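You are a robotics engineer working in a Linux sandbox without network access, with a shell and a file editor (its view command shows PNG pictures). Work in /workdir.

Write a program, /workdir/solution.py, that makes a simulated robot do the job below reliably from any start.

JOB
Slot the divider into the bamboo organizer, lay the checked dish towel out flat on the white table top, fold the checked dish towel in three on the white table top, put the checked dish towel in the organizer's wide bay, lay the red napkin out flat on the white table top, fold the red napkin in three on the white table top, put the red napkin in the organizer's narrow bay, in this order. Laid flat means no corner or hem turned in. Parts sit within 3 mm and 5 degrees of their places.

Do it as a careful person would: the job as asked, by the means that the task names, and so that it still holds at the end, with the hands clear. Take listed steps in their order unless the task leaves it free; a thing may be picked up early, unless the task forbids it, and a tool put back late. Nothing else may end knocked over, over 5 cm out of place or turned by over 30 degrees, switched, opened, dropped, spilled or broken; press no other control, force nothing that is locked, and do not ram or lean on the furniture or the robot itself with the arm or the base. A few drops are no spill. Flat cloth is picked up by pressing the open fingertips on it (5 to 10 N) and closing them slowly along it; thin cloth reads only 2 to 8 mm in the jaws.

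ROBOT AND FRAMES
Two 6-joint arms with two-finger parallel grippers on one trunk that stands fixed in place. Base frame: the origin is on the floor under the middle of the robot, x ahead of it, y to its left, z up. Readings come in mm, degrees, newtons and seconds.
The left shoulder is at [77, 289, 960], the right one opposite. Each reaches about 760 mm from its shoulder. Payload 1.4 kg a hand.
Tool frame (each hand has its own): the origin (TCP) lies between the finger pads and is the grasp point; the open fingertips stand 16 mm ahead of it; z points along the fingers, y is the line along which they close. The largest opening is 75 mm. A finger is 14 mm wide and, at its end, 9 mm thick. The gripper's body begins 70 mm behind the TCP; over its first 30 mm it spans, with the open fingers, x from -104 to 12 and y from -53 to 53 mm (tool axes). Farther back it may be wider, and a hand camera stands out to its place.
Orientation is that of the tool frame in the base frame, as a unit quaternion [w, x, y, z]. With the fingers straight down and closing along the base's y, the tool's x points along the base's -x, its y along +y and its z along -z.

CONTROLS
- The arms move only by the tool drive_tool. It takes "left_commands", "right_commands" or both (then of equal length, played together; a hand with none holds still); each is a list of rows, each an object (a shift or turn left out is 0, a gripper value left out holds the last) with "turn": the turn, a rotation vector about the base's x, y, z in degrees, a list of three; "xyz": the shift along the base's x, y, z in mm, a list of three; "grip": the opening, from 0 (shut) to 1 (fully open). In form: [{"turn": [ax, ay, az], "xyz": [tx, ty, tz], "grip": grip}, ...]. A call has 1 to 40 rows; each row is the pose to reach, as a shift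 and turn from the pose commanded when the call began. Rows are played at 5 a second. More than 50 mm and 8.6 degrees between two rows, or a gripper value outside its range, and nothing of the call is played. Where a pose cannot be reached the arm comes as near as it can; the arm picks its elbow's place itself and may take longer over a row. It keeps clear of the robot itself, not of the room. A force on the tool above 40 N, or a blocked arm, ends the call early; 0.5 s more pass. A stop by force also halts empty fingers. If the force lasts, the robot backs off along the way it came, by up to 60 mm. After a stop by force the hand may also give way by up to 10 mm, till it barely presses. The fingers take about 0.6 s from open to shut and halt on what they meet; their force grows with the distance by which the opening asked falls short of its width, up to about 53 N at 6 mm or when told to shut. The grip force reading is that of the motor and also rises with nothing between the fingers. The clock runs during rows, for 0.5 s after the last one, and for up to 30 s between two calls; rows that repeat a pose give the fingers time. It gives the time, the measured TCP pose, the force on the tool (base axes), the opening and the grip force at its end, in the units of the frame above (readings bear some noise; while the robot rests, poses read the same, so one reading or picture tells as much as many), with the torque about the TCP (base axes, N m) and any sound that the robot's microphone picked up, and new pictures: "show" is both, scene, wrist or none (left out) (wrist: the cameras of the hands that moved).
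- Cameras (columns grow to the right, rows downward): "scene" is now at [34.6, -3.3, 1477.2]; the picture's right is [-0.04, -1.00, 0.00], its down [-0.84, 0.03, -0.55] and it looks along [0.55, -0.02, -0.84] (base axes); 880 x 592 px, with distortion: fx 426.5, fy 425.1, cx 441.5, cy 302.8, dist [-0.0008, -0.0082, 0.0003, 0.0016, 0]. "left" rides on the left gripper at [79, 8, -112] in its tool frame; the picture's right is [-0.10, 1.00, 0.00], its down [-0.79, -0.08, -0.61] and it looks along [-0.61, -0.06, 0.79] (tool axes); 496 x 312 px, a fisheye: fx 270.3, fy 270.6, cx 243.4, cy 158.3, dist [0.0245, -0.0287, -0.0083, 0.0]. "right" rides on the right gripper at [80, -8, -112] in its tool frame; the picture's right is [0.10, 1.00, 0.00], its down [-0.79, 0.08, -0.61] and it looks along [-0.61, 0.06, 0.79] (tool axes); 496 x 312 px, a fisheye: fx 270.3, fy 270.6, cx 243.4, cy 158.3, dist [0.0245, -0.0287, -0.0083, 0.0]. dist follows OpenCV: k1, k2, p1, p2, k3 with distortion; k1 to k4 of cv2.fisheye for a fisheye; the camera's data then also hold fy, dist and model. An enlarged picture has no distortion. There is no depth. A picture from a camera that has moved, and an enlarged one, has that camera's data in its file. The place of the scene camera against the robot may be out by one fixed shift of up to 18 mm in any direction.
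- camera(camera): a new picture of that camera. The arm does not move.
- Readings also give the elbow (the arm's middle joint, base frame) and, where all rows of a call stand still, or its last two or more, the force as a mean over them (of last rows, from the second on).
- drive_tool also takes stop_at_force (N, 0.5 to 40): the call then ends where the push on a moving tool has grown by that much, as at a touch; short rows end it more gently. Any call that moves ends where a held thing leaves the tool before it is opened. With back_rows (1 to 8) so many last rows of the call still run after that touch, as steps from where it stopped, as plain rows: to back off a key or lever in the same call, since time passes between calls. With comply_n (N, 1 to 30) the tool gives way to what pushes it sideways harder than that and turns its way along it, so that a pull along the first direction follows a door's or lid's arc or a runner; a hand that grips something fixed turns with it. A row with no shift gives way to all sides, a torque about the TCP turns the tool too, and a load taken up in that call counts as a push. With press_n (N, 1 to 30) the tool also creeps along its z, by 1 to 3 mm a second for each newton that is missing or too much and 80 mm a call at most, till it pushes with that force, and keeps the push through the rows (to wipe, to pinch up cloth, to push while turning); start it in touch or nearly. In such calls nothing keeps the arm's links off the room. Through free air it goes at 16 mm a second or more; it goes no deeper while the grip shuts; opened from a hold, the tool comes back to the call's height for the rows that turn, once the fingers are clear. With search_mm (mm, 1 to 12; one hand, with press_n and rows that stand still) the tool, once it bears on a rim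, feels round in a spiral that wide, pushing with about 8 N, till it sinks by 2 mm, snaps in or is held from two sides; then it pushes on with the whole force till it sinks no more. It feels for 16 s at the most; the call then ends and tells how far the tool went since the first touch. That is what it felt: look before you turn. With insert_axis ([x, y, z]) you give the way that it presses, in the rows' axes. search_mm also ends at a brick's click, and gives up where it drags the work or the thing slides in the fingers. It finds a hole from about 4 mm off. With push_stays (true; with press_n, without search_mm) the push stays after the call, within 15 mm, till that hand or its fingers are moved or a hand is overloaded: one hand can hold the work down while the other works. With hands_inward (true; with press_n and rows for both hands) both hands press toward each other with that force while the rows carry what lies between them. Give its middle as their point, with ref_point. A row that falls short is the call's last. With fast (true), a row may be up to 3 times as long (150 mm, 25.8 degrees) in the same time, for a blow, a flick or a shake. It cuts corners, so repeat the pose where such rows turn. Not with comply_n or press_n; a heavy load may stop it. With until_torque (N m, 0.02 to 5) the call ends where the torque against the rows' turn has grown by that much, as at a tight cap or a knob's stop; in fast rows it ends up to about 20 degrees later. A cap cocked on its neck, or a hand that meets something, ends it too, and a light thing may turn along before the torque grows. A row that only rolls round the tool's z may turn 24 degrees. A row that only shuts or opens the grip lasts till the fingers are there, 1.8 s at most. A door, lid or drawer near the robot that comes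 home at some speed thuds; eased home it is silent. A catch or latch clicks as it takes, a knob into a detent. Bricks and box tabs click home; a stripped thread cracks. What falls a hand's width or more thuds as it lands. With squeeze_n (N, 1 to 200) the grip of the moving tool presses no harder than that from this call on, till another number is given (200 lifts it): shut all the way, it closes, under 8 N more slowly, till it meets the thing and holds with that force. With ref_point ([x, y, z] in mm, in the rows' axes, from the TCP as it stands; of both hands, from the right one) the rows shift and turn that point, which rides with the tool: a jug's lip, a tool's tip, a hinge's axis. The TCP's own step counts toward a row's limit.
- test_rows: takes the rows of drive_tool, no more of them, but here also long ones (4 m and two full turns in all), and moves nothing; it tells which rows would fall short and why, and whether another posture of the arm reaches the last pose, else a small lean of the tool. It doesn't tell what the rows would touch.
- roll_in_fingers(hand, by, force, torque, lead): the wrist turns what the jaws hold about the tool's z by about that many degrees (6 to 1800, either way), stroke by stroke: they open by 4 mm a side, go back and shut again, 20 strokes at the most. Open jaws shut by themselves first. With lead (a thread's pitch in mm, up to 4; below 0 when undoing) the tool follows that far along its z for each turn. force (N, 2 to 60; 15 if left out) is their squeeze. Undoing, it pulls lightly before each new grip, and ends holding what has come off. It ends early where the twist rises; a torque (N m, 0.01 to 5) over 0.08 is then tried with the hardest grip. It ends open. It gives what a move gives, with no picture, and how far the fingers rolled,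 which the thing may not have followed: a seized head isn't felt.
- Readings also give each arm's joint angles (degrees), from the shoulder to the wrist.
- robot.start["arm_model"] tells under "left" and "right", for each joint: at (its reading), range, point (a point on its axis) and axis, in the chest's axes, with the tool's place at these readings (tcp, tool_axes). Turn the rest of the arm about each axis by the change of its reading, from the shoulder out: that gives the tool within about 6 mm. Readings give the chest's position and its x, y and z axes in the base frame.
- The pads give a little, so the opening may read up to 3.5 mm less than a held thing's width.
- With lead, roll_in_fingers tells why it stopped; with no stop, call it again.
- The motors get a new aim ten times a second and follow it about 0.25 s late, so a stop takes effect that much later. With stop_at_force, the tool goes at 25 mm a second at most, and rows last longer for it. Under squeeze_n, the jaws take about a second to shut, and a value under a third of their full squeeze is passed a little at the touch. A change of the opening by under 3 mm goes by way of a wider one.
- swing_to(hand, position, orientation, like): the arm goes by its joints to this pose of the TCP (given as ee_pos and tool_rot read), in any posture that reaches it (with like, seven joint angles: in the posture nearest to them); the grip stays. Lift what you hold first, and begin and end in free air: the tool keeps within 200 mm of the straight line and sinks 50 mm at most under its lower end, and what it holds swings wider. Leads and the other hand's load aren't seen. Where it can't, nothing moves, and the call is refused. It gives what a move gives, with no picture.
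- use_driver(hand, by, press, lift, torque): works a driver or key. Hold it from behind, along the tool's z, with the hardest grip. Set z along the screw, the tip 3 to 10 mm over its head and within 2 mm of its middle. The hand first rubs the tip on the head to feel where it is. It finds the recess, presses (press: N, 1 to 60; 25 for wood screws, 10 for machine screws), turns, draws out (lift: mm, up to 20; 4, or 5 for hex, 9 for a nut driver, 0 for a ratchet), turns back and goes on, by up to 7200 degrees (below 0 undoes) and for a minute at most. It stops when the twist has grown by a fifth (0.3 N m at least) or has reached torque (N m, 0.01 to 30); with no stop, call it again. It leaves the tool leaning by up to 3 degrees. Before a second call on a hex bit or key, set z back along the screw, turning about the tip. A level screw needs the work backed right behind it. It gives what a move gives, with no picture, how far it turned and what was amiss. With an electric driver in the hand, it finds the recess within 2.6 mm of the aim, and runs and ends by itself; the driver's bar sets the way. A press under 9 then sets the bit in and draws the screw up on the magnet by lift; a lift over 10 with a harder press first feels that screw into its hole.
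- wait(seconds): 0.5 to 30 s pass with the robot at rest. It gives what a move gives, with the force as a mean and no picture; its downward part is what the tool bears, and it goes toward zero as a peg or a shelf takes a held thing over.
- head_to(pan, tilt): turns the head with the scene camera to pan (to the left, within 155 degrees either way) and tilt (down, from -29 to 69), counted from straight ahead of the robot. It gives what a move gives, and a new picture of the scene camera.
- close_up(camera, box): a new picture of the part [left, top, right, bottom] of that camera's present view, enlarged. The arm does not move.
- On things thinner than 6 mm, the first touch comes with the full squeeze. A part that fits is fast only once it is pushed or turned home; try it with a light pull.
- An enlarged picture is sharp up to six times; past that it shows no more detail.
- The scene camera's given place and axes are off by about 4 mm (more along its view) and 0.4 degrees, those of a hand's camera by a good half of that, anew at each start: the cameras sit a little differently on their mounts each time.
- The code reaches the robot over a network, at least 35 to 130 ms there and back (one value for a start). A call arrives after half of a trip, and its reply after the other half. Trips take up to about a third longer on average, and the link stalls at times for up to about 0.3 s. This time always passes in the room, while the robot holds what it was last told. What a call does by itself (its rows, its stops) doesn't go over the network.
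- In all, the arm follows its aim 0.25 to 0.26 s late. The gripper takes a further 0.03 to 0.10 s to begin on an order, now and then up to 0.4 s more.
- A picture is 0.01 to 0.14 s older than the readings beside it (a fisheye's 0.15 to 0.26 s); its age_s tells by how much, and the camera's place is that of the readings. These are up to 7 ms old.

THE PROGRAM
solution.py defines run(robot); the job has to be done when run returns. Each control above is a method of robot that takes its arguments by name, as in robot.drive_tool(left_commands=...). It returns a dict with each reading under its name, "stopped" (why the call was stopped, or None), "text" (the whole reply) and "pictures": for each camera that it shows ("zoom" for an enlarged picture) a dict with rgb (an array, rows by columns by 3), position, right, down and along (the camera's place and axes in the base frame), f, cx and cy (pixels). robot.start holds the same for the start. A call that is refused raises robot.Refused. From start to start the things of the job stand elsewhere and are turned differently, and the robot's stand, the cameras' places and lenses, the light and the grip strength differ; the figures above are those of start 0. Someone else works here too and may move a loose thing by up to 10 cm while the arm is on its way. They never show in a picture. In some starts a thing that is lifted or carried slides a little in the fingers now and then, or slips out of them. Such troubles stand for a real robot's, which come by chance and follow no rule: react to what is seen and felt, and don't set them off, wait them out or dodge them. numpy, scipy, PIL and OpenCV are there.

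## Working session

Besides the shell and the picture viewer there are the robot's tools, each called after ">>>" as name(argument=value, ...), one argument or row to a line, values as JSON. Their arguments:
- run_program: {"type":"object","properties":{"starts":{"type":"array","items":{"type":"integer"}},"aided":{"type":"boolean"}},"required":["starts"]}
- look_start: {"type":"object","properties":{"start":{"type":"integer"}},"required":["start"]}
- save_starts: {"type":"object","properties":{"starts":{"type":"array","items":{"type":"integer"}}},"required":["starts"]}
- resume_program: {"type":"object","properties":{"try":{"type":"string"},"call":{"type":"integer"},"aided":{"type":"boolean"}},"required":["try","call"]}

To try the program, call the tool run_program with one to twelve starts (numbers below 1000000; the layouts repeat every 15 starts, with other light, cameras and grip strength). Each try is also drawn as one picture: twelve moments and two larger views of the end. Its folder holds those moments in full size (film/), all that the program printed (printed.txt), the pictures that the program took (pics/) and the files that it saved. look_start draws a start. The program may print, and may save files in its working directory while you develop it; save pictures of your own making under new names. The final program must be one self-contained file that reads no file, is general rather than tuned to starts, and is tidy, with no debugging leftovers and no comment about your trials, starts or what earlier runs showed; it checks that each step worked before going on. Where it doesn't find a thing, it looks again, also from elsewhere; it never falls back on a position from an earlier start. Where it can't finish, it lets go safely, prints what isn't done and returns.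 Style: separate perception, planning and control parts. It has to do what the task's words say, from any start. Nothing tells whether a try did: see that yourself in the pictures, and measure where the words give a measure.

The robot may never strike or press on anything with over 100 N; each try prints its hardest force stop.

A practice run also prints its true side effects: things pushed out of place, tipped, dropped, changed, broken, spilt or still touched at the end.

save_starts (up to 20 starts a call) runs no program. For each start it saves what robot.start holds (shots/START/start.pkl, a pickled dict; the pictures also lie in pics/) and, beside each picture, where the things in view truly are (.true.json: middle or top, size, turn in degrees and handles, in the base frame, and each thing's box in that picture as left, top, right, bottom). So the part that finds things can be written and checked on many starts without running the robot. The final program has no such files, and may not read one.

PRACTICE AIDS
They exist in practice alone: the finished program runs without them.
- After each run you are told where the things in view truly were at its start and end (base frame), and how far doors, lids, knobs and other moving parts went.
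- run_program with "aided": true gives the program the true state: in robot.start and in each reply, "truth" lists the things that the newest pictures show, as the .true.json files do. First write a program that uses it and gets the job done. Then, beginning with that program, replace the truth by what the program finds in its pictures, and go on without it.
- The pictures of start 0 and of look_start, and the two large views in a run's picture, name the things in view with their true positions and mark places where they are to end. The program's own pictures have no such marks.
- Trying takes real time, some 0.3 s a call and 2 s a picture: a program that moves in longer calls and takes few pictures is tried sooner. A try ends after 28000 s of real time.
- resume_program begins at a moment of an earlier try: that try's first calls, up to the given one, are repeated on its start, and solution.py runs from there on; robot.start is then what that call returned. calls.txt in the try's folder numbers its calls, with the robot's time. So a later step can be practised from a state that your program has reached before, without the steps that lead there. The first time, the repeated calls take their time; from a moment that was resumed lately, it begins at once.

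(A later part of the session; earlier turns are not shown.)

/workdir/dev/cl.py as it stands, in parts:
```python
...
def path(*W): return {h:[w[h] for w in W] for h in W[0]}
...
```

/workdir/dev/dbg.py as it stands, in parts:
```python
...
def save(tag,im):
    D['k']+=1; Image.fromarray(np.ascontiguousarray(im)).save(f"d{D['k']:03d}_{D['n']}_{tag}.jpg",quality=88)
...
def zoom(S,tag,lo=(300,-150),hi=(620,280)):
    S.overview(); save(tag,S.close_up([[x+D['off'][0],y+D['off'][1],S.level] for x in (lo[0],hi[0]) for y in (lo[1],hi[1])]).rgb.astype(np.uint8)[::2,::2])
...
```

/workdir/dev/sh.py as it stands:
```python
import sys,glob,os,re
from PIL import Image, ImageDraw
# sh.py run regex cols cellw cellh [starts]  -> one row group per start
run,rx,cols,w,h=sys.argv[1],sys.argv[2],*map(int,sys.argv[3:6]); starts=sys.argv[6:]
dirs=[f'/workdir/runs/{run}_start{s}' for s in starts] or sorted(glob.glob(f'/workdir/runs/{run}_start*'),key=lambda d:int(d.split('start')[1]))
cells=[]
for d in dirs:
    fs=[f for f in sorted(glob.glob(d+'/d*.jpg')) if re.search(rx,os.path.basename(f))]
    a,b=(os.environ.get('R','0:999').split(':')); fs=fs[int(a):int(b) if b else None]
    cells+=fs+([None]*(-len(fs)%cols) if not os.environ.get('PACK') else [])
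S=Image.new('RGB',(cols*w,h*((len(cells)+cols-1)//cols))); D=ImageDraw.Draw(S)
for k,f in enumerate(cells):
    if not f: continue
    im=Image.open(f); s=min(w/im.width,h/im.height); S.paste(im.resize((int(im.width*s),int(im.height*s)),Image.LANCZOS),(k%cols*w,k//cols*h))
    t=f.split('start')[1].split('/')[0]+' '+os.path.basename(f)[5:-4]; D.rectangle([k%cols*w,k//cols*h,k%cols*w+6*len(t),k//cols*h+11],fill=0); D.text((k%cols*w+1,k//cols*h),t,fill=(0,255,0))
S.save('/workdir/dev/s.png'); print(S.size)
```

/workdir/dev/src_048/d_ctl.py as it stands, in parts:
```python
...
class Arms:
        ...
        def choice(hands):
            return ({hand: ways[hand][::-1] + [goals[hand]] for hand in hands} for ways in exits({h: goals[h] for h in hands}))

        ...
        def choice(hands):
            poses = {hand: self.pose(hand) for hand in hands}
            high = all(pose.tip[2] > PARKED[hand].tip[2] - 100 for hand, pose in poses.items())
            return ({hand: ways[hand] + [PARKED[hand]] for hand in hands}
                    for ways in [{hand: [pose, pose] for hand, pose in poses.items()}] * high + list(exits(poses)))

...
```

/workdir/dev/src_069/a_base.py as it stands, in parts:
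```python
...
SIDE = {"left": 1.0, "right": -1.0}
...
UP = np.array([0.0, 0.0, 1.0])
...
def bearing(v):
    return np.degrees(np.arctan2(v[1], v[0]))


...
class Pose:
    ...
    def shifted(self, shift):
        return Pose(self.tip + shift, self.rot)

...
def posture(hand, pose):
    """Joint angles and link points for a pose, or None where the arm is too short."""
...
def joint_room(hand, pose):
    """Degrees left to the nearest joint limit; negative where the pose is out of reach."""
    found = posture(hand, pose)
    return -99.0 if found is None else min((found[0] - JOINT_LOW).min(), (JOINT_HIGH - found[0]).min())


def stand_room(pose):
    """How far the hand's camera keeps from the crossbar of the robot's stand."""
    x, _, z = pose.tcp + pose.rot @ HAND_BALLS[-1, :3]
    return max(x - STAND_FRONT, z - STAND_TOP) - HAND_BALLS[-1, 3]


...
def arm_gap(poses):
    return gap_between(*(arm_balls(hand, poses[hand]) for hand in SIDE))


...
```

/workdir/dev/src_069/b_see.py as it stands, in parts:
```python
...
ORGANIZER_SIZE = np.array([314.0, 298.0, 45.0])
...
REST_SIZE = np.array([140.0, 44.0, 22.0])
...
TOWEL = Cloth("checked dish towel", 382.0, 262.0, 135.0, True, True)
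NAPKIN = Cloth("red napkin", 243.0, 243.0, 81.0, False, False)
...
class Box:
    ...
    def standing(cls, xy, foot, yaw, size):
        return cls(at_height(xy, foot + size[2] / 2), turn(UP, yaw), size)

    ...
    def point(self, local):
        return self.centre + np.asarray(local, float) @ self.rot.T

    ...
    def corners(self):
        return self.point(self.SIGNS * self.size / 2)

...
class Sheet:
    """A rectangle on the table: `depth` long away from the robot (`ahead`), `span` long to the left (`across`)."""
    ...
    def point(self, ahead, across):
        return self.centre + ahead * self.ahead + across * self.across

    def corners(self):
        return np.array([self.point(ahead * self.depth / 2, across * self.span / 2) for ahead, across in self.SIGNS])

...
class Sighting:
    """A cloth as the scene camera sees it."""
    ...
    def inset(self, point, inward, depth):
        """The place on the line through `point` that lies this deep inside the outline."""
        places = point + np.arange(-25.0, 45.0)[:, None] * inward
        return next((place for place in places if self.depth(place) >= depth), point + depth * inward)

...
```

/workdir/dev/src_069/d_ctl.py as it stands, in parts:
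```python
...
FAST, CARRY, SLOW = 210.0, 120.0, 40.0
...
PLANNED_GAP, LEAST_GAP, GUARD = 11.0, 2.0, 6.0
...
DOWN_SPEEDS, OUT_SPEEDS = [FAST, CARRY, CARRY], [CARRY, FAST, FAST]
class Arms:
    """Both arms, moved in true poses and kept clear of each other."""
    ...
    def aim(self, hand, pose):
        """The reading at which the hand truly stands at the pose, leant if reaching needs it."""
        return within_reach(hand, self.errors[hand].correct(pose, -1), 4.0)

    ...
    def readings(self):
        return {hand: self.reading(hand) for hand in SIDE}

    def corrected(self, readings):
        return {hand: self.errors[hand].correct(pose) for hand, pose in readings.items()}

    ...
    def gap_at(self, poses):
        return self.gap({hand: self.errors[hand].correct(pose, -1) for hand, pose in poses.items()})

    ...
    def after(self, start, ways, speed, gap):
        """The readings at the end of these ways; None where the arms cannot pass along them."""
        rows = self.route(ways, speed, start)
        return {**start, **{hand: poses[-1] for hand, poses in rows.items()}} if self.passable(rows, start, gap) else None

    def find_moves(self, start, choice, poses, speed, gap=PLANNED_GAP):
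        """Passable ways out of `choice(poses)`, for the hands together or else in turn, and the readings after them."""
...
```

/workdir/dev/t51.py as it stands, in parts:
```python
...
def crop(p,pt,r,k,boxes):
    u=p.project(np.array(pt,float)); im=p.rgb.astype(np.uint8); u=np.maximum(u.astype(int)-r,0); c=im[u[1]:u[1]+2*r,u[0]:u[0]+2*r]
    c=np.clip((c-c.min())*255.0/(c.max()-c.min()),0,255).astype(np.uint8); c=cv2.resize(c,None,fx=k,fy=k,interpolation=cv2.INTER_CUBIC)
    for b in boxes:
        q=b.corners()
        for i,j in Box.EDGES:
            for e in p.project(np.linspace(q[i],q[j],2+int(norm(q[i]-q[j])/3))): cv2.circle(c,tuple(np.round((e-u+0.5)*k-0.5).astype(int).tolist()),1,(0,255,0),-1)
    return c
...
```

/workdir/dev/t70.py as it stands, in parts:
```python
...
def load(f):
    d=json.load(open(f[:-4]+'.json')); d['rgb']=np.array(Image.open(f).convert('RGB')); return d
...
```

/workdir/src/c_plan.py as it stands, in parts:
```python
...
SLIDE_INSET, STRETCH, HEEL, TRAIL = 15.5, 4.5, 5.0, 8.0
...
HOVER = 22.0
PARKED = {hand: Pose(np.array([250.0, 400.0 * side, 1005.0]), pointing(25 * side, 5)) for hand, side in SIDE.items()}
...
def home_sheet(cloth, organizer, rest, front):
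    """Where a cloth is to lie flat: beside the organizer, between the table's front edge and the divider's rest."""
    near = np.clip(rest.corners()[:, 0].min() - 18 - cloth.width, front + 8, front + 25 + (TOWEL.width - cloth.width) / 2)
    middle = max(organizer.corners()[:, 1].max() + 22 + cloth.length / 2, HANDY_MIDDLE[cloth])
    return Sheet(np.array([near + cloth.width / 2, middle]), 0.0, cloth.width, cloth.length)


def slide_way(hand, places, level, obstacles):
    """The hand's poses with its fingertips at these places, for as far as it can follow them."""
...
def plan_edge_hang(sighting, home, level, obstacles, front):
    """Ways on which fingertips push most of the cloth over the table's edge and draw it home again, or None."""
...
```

View /workdir/dev/s.png

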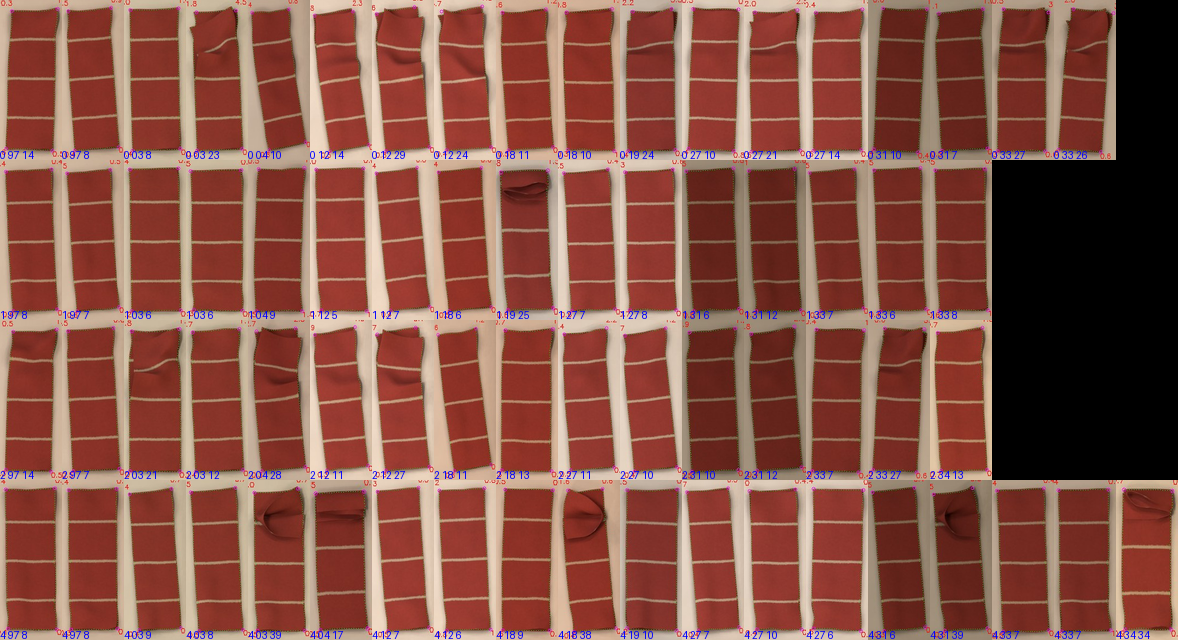

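```bash
cd /workdir; python3 dev/hist.py 072 2>&1 | cut -c1-700 | grep -A3 '4301\|4316\|4334\|4304\|4319' | head -40; python3 - <<'E'
import glob,json,re
from PIL import Image, ImageDraw
R=[]
for d in sorted(glob.glob('/workdir/runs/072_*')):
    for l in open(d+'/log.txt'):
        if ' laid ' in l: laid=l.strip()
        if 'hanging' in l: pass
        if 'RESULT' in l:
            r=json.loads(l.split('RESULT')[1]); r['d']=d; r['laid']=laid; R.append(r)
sel=[r for r in R if r['v']==1][4:12]+[r for r in R if r['v']==4 and r['top']>15]+[r for r in R if r['v']==4 and r['top']<15][:3]+[r for r in R if r['v']==0 and r['top']>20][:5]+[r for r in R if r['v']==0 and r['top']<12][:3]
w,h,cols=240,200,8; S=Image.new('RGB',(cols*w,h*-(-len(sel)//cols))); D=ImageDraw.Draw(S)
for k,r in enumerate(sel):
    f=[f for f in sorted(glob.glob(r['d']+'/d*laid*.jpg')) if int(f.split('/d')[-1][:3])<r['k']][-1]
    S.paste(Image.open(f).crop((70,30,310,230)),(k%cols*w,k//cols*h)); D.text((k%cols*w,k//cols*h+h-12),f"v{r['v']} {r['d'][-2:]} top {r['top']:.0f} len {r['depth']:.0f} "+r['laid'].split('laid')[1][2:],fill=(0,0,255))
S.save('/workdir/dev/s.png')
E
```

```text
4301 28 65 81 H 82 T 75 T 80 T 62 76 H? 81 T 63 80 T 61 80 H 81 T 75 T 80 T 76 H? 81 T 67 80 T 66 80 H? 82 T 75 T 80 T 71 H? 99/5
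4303 28 62 73 88 96/9 H 245x80 246x78 245x79 245x79 242x78 245x78 242x79 245x78 246x79 246x78
4304 28 63 73 72 77 H 97/5 98/5 246x80 242x80 244x79 241x79 207x80 SHAKE 22 25 63 82 83 H 98/3 99/4 99/3
4312 28 64 76 89 246x80 242x79 245x79 242x79 245x78 244x79 245x78 245x79 245x78 244x78
4316 28 65 80 H? 81 T 72 T 47 77 H 80 T 73 H? 79 T 58 76 H? 79 T 72 H? 78 T 68 79 H? 80 T 69 77 H? 79 T 63 75 H 78 T 73 H? 78 T 67 78 H? 81 T 61 70 72 H? 76 T 74 H? 80 T 69 <the red napkin does not lie flat>
4318 27 64 78 H 97/8 98/10 246x80 244x79 244x79 242x79 244x79 242x78 246x79 243x79
4319 28 65 95/14 H 99/4 99/5 246x81 246x79 243x78 207x79 SHAKE 24 36 47 62 69 93 92 97/10 H 100/5 100/5 100/3 100/3 99/9
4327 28 64 96/9 H 244x85 246x79 246x79 246x79 244x78 245x79 242x78 245x79 242x78 244x79 243x79
4331 27 61 95/10 H 97/8 98/9 244x79 244x78 244x78 244x78 242x78 243x78 241x78 244x78 240x78
4333 27 63 79 H 245x80 244x78 245x78 245x78 244x77 244x78 244x77 244x78 240x78 243x78
4334 28 65 80 81 H 99/12 100/7 100/7 100/7 100/7 H 99/6 100/3 246x83 243x79 208x80 SHAKE 22 22 23 21 23 SHAKE 24 30 30 26 35 31 36 34 49 229x125 60 60 61 60 60 SHAKE 26 211x120 48 48 53 56 56 58 54 58 SHAKE 35 46 58 64 65 <the red napkin does not lie flat>
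```

View /workdir/dev/s.png

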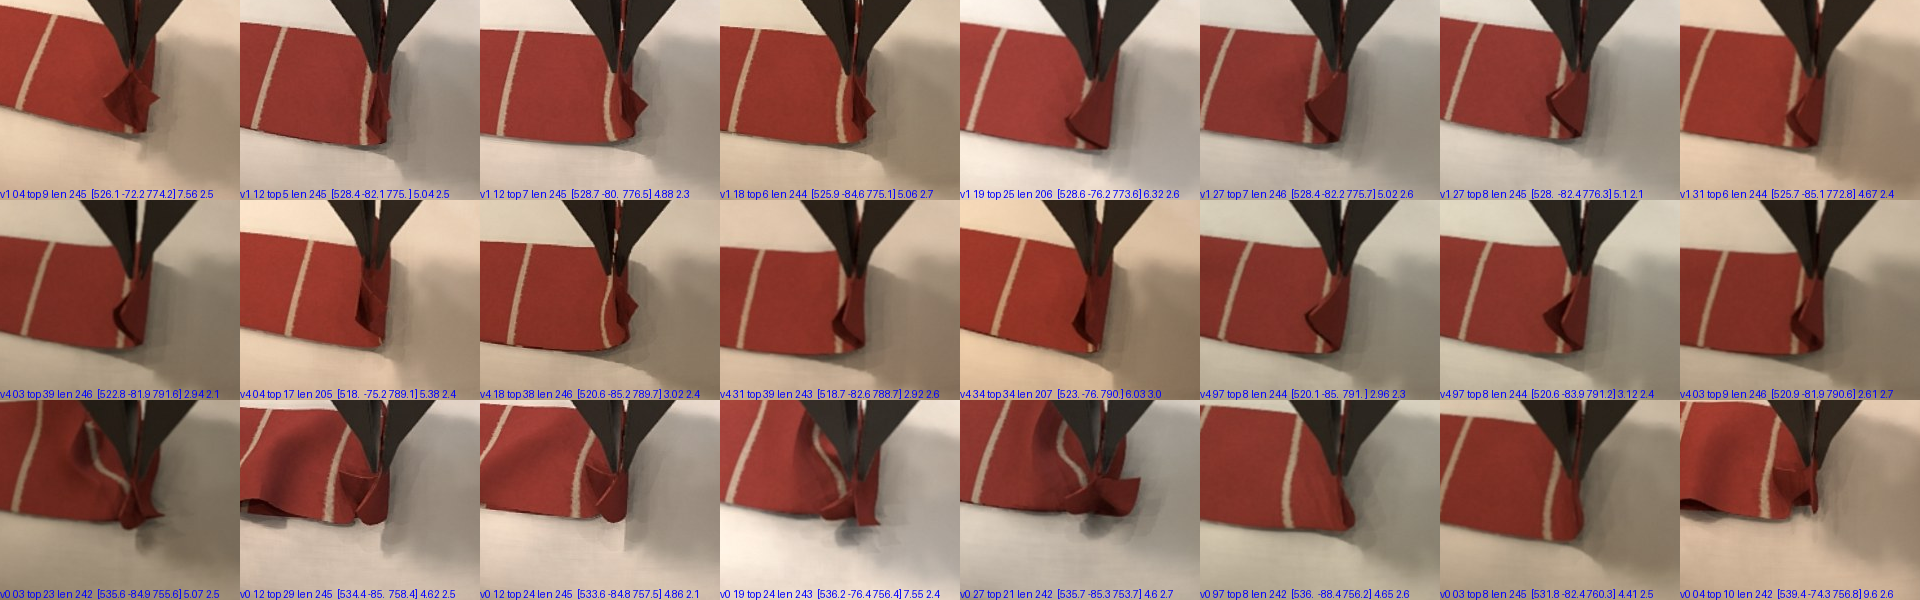

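```bash
cd /workdir; R=1:13 PACK=1 python3 dev/sh.py 072 lookr 12 160 160 4301 4316 4334; grep -v 'match\|touch\| C ' runs/072_start4316/log.txt | sed -n '8,34p' | cut -c1-230
```

```text
(1920, 480)
[49 t=58] organizer [ 485. -322.] -0.06 939.9
[49 t=58] recentre [-4.5 10.3 15.2] [ 0.6 -4.9  0.7]
[53 t=58] look che cover 0.29 c [475.8  40.2] [129.7 198.3] yaw 19.82 slack inf fold 136.27 | true [[371, 108, 741], [403, -46, 741], [545, -16, 748], [517, 165, 743]] 799.0
[64 t=87] look red cover 0.27 c [476.5 343.4] [110.  127.2] yaw 26.74 slack inf fold 137.01 | true [[414, 399, 741], [418, 287, 741], [564, 294, 746], [516, 414, 753]] 804.0
[66 t=87] look red cover 0.28 c [479.6 345.9] [110.8 128.4] yaw 26.67 slack inf fold 136.23 | true [[414, 399, 741], [418, 287, 741], [564, 294, 746], [516, 414, 753]] 804.0
[66 t=87] slide {'left': (([443.3, 303.6]), ([343.4,   0.7]))}
[80 t=110] look red cover 0.65 c [436.9  62.9] [164.8 232.4] yaw -28.45 slack 84.57 fold 149.37 | true [[318, 8, 741], [447, -87, 741], [568, 116, 741], [400, 204, 741]] 767.0
[80 t=110] slide {'left': (([550.7, 110.7]), ([565.9, 224.6])), 'right': (([441.7, -58.3]), ([564. ,   8.4]))}
[91 t=129] look red cover 0.8 c [476.9 116.9] [196.  240.2] yaw -1.94 slack 48.71 fold 157.23 | true [[372, 0, 741], [577, -8, 741], [582, 229, 741], [386, 241, 741]] 748.0
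[91 t=129] edge hang False
[91 t=129] slide {'left': (([406.7, 224.2]), ([344.8, 224. ])), 'right': (([394.2,  20.2]), ([343.4,   8. ]))}
[106 t=150] look red cover 0.81 c [431. 113.] [198.2 240.2] yaw 0.76 slack 48.15 fold 157.18 | true [[335, 237, 741], [331, -11, 741], [537, -6, 741], [532, 229, 741]] 747.0
[106 t=150] edge turn True
[106 t=150] slide {'left': (([506.1, 199.2]), ([358.6, 137.6])), 'right': (([364.2,  29.2]), ([540.9,  12.4]))}
[121 t=174] look red cover 0.72 c [437.1  81.4] [236.4 178.6] yaw -3.13 slack 64.39 fold 95.61 | true [[314, 6, 741], [556, -22, 741], [552, 170, 741], [328, 189, 741]] 755.0
[121 t=174] edge turn True
[121 t=174] slide {'left': (([530.3, 139.3]), ([379.9, 153.2])), 'right': (([352. ,  25.6]), ([519.8,  -2.8]))}
[136 t=198] look red cover 0.47 c [441.1  82.5] [158.8 153.8] yaw -10.47 slack inf fold 88.2 | true [[367, 186, 746], [352, 27, 741], [529, -18, 740], [520, 167, 742]] 771.0
[136 t=198] slide {'left': (([508.6, 145.6]), ([565.9, 224.6])), 'right': (([372.5,  41.7]), ([343.4,   8. ]))}
[151 t=221] look red cover 0.77 c [459.6 121.7] [191.4 234.5] yaw -7.6 slack 51.6 fold 151.55 | true [[339, 13, 741], [533, -5, 742], [576, 231, 741], [384, 245, 741]] 745.0
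[151 t=221] edge hang True
[151 t=221] slide {'left': (([512.5, 210.4]), ([524.9, 213.4])), 'right': (([486.9,  29.5]), ([524.1,  18.2]))}
[166 t=248] look red cover 0.8 c [476.9 118.8] [196.  240.5] yaw -3.26 slack 51.0 fold 157.53 | true [[368, 1, 741], [567, -4, 743], [586, 237, 741], [392, 241, 745]] 745.0
[166 t=248] edge turn True
[166 t=248] slide {'left': (([557.2, 200.2]), ([358.5, 136.8])), 'right': (([401.6,  41.3]), ([539.3,  14.8]))}
[181 t=273] look red cover 0.73 c [442.3  78.2] [231.9 185. ] yaw -1.99 slack 57.98 fold 102.02 | true [[324, 0, 745], [559, -27, 741], [553, 169, 742], [342, 192, 741]] 754.0
[181 t=273] edge hang False
```

View /workdir/dev/s.png

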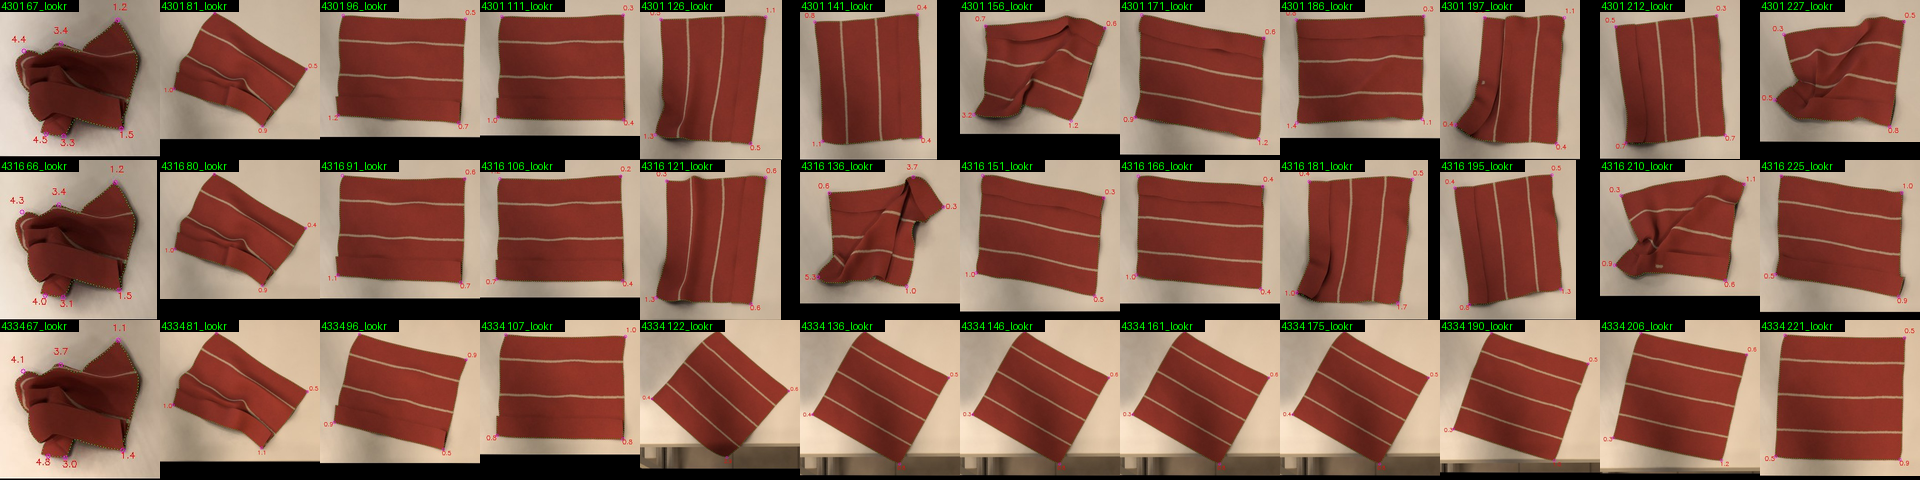

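```bash
cd /workdir; for r in 062 064 065 066 068 069 072; do echo $r $(cat runs/${r}_*/log.txt | grep -c 'edge hang True') $(cat runs/${r}_*/log.txt | grep -c 'edge hang False') $(cat runs/${r}_*/log.txt | grep -c 'edge turn True') $(cat runs/${r}_*/log.txt | grep -c 'edge turn False'); done; grep -v 'touch\| C ' runs/072_start4301/log.txt | sed -n '15,24p' | cut -c1-230; cat > dev/t72.py <<'E'
import glob,re,numpy as np
src=''.join(open(f).read() for f in sorted(glob.glob('/workdir/src/[a-c]_*.py'))); g={'log':lambda *a:None,'__name__':'__main__'}; exec(src,g); globals().update(g)
class Fake:
    def __init__(s,cloth,c,d,sp,yaw):
        s.cloth=cloth; s.sheet=Sheet(np.array(c,float),yaw,d,sp); s.line=s.sheet.corners()
    depth=Sighting.depth; inset=Sighting.inset
org=Box.standing([485,-322],740,0,ORGANIZER_SIZE)
def why(f,home,obs):
    sheet, behind, inside = f.sheet, 60.0, 24.0; ways={}
    for hand, side in SIDE.items():
        start = f.inset(sheet.point(sheet.depth / 2 - behind, side * sheet.span / 2), -side * sheet.across, inside)
        back = home.point(home.depth / 2 - behind + TRAIL, side * (home.span / 2 - inside + 2))
        out = [295 + 24, home.centre[1] + side * (min(sheet.span, home.span) / 2 - inside + 2)]
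        places = np.vstack([np.linspace(start, out, 7), np.linspace(out, back, 7)[1:]])
        ways[hand] = slide_way(hand, places, 740, obs)
    print({h:(len(w),int(bearing(-w[0].rot[:,0])) if w else None) for h,w in ways.items()}, plan_edge_hang(f,home,740,obs,295) is not None)
if __name__=='__main__':
  for rest in (Box.standing([722,-64],740,-88,np.array([298,44,62.])),Box.standing([722,-64],740,-88,REST_SIZE)):
    home=home_sheet(NAPKIN,org,rest,295); print(home)
    for a in (([476.9,116.9],196,240.2,-1.94),([431,113],198,240,.76),([459.6,121.7],191,234,-7.6),([476.9,118.8],196,240,-3.3),([442,78],232,185,-2)):
        why(Fake(NAPKIN,*a),home,[org,rest])
E
python3 dev/t72.py
```

```text
062 20 0 0 0
064 26 0 0 0
065 33 0 1 0
066 88 4 0 0
068 44 1 4 0
069 55 4 4 1
072 16 14 26 0
[81 t=113] look red cover 0.65 c [438.6  61.3] [165.6 229.4] yaw -30.34 slack 85.24 fold 146.36 | true [[317, 5, 741], [445, -91, 741], [568, 111, 741], [399, 200, 741]] 767.0
[81 t=113] slide {'left': (([552.6, 106.6]), ([568.2, 223.2])), 'right': (([436.9, -62.3]), ([565. ,   7.6]))}
[86 t=124] match left [-3.  4.] 0.98 z -1.6 off [ 3.3 -3.8]
[87 t=124] match right [ 3. -5.] 0.98 z -0.44 off [-1.9  3.9]
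[96 t=140] look red cover 0.81 c [482.2 117.6] [197.1 241.7] yaw -2.29 slack 47.59 fold 158.72 | true [[373, 1, 741], [579, -10, 741], [585, 231, 741], [388, 240, 741]] 747.0
[96 t=140] edge hang True
[96 t=140] slide {'left': (([411., 225.]), ([347.1, 222.6])), 'right': (([397.7,  21.9]), ([345.7,   6.6]))}
[101 t=149] match left [-3.  3.] 0.99 z -1.08 off [ 3.2 -2.6]
[102 t=149] match right [-1. -4.] 0.98 z -2.07 off [2. 3.]
[111 t=162] look red cover 0.82 c [433.  112.1] [199.1 241.3] yaw 0.04 slack 47.35 fold 158.32 | true [[335, 235, 741], [330, -12, 741], [537, -10, 741], [532, 227, 741]] 746.0
Sheet(centre=array([451., 110.]), yaw=0.0, depth=243.0, span=243.0)
{'left': (13, -11), 'right': (13, 35)} True
{'left': (13, -12), 'right': (13, 37)} True
{'left': (13, -11), 'right': (13, 37)} True
{'left': (13, -10), 'right': (13, 35)} True
{'left': (13, -19), 'right': (12, 125)} False
Sheet(centre=array([451., 110.]), yaw=0.0, depth=243.0, span=243.0)
{'left': (13, -11), 'right': (13, 35)} True
{'left': (13, -12), 'right': (13, 37)} True
{'left': (13, -11), 'right': (13, 37)} True
{'left': (13, -10), 'right': (13, 35)} True
{'left': (13, -19), 'right': (12, 125)} False
```

```bash
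cd /workdir; grep 'cal \|survey\|recentre' runs/072_start4301/log.txt runs/072_start4316/log.txt | cut -c1-200; cat > dev/t73.py <<'E'
import glob,re,numpy as np,pickle,time
src=''.join(open(f).read() for f in sorted(glob.glob('/workdir/src/[a-d]_*.py'))); g={'log':lambda *a:None,'__name__':'__main__'}; exec(src,g); globals().update(g)
class Fake:
    def __init__(s,cloth,c,d,sp,yaw):
        s.cloth=cloth; s.sheet=Sheet(np.array(c,float),yaw,d,sp); s.line=s.sheet.corners()
    depth=Sighting.depth; inset=Sighting.inset
org=Box.standing([485,-322],740,0,ORGANIZER_SIZE); rest=Box.standing([722,-64],740,-88,REST_SIZE)
class R: start={}
def arms(f):
    A=Arms(R); d=pickle.load(open(f,'rb'))
    for h,e in d['err'].items(): vars(A.errors[h]).update(e)
    A.reading=lambda h:A.aim(h,PARKED[h]); return A,d['off']
if __name__=='__main__':
    home=home_sheet(NAPKIN,org,rest,295); f=Fake(NAPKIN,[476.9,116.9],196,240.2,-1.94)
    W=plan_edge_hang(f,home,740,[org,rest],295)
    for l,r in zip(W['left'],W['right']): print(l.tip.round(),r.tip.round(),int(joint_room('left',l)),int(joint_room('right',r)),int(arm_gap({'left':l,'right':r})),int(stand_room(l)),int(stand_room(r)),np.degrees(np.arcsin([l.rot[1,2],r.rot[1,2]])).round(), posture('right',r)[0].round())
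E
python3 dev/t73.py
```

```text
runs/072_start4301/log.txt:[4 t=3] survey [-3.3 -1.2 -5.4] -1 296.81
runs/072_start4301/log.txt:[22 t=27] cal right [ 0.4  0.   0.   4.4 -0.3 -0.6 17.2 -3.2 -4.6 -0.7  0.2 -0. ] 0.57
runs/072_start4301/log.txt:[45 t=55] cal left [ 0.8  0.1 -0.   4.  -2.1  0.9 13.6  6.6 -6.3  0.1  0.1 -0.2] -0.2
runs/072_start4301/log.txt:[50 t=59] recentre [-1.6  2.3 -6.2] [-1.8 -3.4  0.8]
runs/072_start4316/log.txt:[4 t=4] survey [-4.   5.4 15.9] -1 294.46
runs/072_start4316/log.txt:[21 t=26] cal right [ 0.5 -0.  -0.   4.2 -0.9 -0.2 11.9  6.2 19.  -0.2  0.1 -0. ] 2.98
runs/072_start4316/log.txt:[44 t=53] cal left [ 0.8  0.1 -0.   3.8 -2.3  1.  10.8 14.8 13.5  0.1  0.  -0.2] -1.27
runs/072_start4316/log.txt:[49 t=58] recentre [-4.5 10.3 15.2] [ 0.6 -4.9  0.7]
[523. 210. 740.] [516.  23. 740.] 46 12 48 223 225 [-2. 10.] [35. 73. 40. 49. 90. -0.]
[490. 209. 740.] [484.  22. 740.] 52 11 38 190 204 [-2.  7.] [37. 73. 39. 56. 90.  0.]
[457. 209. 740.] [451.  21. 740.] 57 30 37 158 174 [-3.  8.] [39. 63. 59. 46. 90. -0.]
[423. 208. 740.] [419.  20. 740.] 62 43 36 125 144 [-3.  8.] [42. 57. 72. 40. 90.  0.]
[390. 208. 740.] [387.  18. 740.] 56 49 35 92 115 [-3.  8.] [44. 51. 82. 35. 90. -0.]
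[357. 207. 740.] [355.  17. 740.] 47 53 34 60 87 [-4.  9.] [47. 47. 91. 30. 90.  0.]
[324. 206. 740.] [322.  16. 740.] 39 57 32 28 59 [-4.  9.] [50. 43. 98. 27. 90. -0.]
[357. 207. 740.] [356.  15. 740.] 47 53 35 61 88 [-4.  9.] [47. 47. 91. 30. 90.  0.]
[391. 207. 740.] [390.  15. 740.] 56 49 38 93 118 [-3.  8.] [44. 51. 82. 35. 90.  0.]
[425. 208. 740.] [424.  14. 740.] 62 43 40 126 148 [-3.  8.] [41. 57. 72. 40. 90. -0.]
[458. 208. 740.] [457.  14. 740.] 57 30 42 159 179 [-3.  7.] [38. 63. 58. 46. 90.  0.]
[492. 208. 740.] [491.  14. 740.] 52 10 45 192 210 [-2.  7.] [36. 73. 39. 56. 90. -0.]
[525. 209. 740.] [525.  13. 740.] 45 10 55 226 232 [-2. 10.] [34. 74. 38. 50. 90.  0.]
```

```bash
cd /workdir; cat > dev/t74.py <<'E'
exec(open('/workdir/dev/t73.py').read().split("if __name__")[0])
import sys
rng=np.random.default_rng(0); C=Counter()
fs=sorted(glob.glob('/workdir/runs/06[689]_*/s0.pkl'))
for k in range(int(sys.argv[1])):
    A,off=arms(fs[k%len(fs)]); o=off[:2]; lvl=740+off[2]
    org=Box.standing(o+[485,-322],lvl,0,ORGANIZER_SIZE); rest=Box.standing(o+[[722,-64],[610,18],[673,-45]][k%3],lvl,-90,REST_SIZE)
    cloth=(NAPKIN,NAPKIN,NAPKIN,TOWEL)[k%4]; home=home_sheet(cloth,org,rest,295+o[0]); short=rng.choice([8,45])
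    f=Fake(cloth,home.point(short/2*rng.choice([1,1,-1]),0)+rng.normal(0,5,2),cloth.width-short,cloth.length-3,rng.normal(0,3))
    W=plan_edge_hang(f,home,lvl,[org,rest],295+o[0])
    if W is None: C[cloth.name,'plan']+=1; continue
    now=A.find_moves(A.readings(),ways_down,{h:w[0].shifted(UP*HOVER) for h,w in W.items()},DOWN_SPEEDS)[1]
    if not now: C[cloth.name,'down']+=1; continue
    n2=A.after(now,{h:w+[w[-1].shifted(UP*HOVER)] for h,w in W.items()},CARRY,PLANNED_GAP)
    if not n2: C[cloth.name,'follow']+=1; print([int(A.gap_at({h:W[h][i] for h in W})) for i in range(13)],[int(arm_gap({h:W[h][i] for h in W})) for i in range(13)]); continue
    C[cloth.name,'ok' if A.find_moves(n2,ways_out,A.corrected(n2),OUT_SPEEDS)[1] else 'out']+=1
print(C)
E
time python3 dev/t74.py 48
```

```text
[27, 21, 17, 17, 16, 13, 9, 15, 20, 22, 23, 28, 36] [48, 42, 39, 40, 41, 42, 39, 43, 44, 44, 45, 49, 57]
[21, 13, 13, 12, 11, 10, 9, 12, 14, 17, 19, 22, 33] [44, 37, 36, 35, 34, 33, 32, 35, 37, 40, 42, 45, 55]
[21, 12, 11, 10, 9, 7, 6, 9, 11, 14, 16, 19, 28] [48, 38, 37, 36, 35, 33, 32, 35, 37, 40, 42, 45, 55]
Counter({('red napkin', 'ok'): 33, ('checked dish towel', 'ok'): 12, ('red napkin', 'follow'): 3})
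real	0m9.598s
user	0m9.718s
sys	0m0.068s
```

```bash
cd /workdir; python3 - <<'E'
import glob,os,re
from PIL import Image, ImageDraw
ds=[d for r in ('059','062','064','065','066','068','069','071') for d in sorted(glob.glob(f'runs/{r}_*')) if 'Done' in open(d+'/printed.txt').read()]
ims=[]
for d in ds:
    z=sorted(glob.glob(d+'/pics/*zoom.png'),key=lambda f:int(os.path.basename(f).split('_')[0])); j=sorted(glob.glob(d+'/d*done.jpg'))
    ims.append((d,j[-1] if j else z[-2]))
w,h,cols=150,130,13; S=Image.new('RGB',(cols*w,h*-(-len(ims)//cols))); D=ImageDraw.Draw(S)
for k,(d,f) in enumerate(ims):
    im=Image.open(f); W,H=im.size; im=im.crop((int(W*.13),int(H*.1),int(W*.5),int(H*.58))).resize((w,h),Image.LANCZOS); S.paste(im,(k%cols*w,k//cols*h)); D.text((k%cols*w+1,k//cols*h),d.split('/')[-1].replace('start',''),fill=(0,0,0))
S.save('dev/s.png'); print(S.size)
E
for r in 069 068; do for d in runs/${r}_*; do grep -o "'name': '[a-z ]*'\|'top_z': [0-9.]*" $d/log.txt | tr '\n' ' ' | sed "s/'name': //g; s/'top_z'://g"; echo; done; done | cut -c1-120
```

```text
(1950, 780)
'checked dish towel'  760.0 'red napkin'  767.0 
'checked dish towel'  758.0 'red napkin'  753.0 
'checked dish towel'  759.0 'red napkin'  756.0 
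'checked dish towel'  759.0 'red napkin'  750.0 
'checked dish towel'  761.0 'red napkin'  754.0 
'checked dish towel'  758.0 'red napkin'  750.0 
'checked dish towel'  763.0 'red napkin'  755.0 
'checked dish towel'  758.0 'red napkin'  758.0 
'checked dish towel'  760.0 'red napkin'  758.0 
'checked dish towel'  761.0 'red napkin'  753.0 
'checked dish towel'  761.0 'red napkin'  754.0 
'checked dish towel'  758.0 'red napkin'  758.0 
'checked dish towel'  769.0 'red napkin'  752.0 
'checked dish towel'  758.0 'red napkin'  761.0 
'checked dish towel'  759.0 'red napkin'  765.0 

'checked dish towel'  759.0 'red napkin'  750.0 
'checked dish towel'  762.0 'red napkin'  754.0 
'checked dish towel'  756.0 'red napkin'  754.0 
'checked dish towel'  757.0 
```

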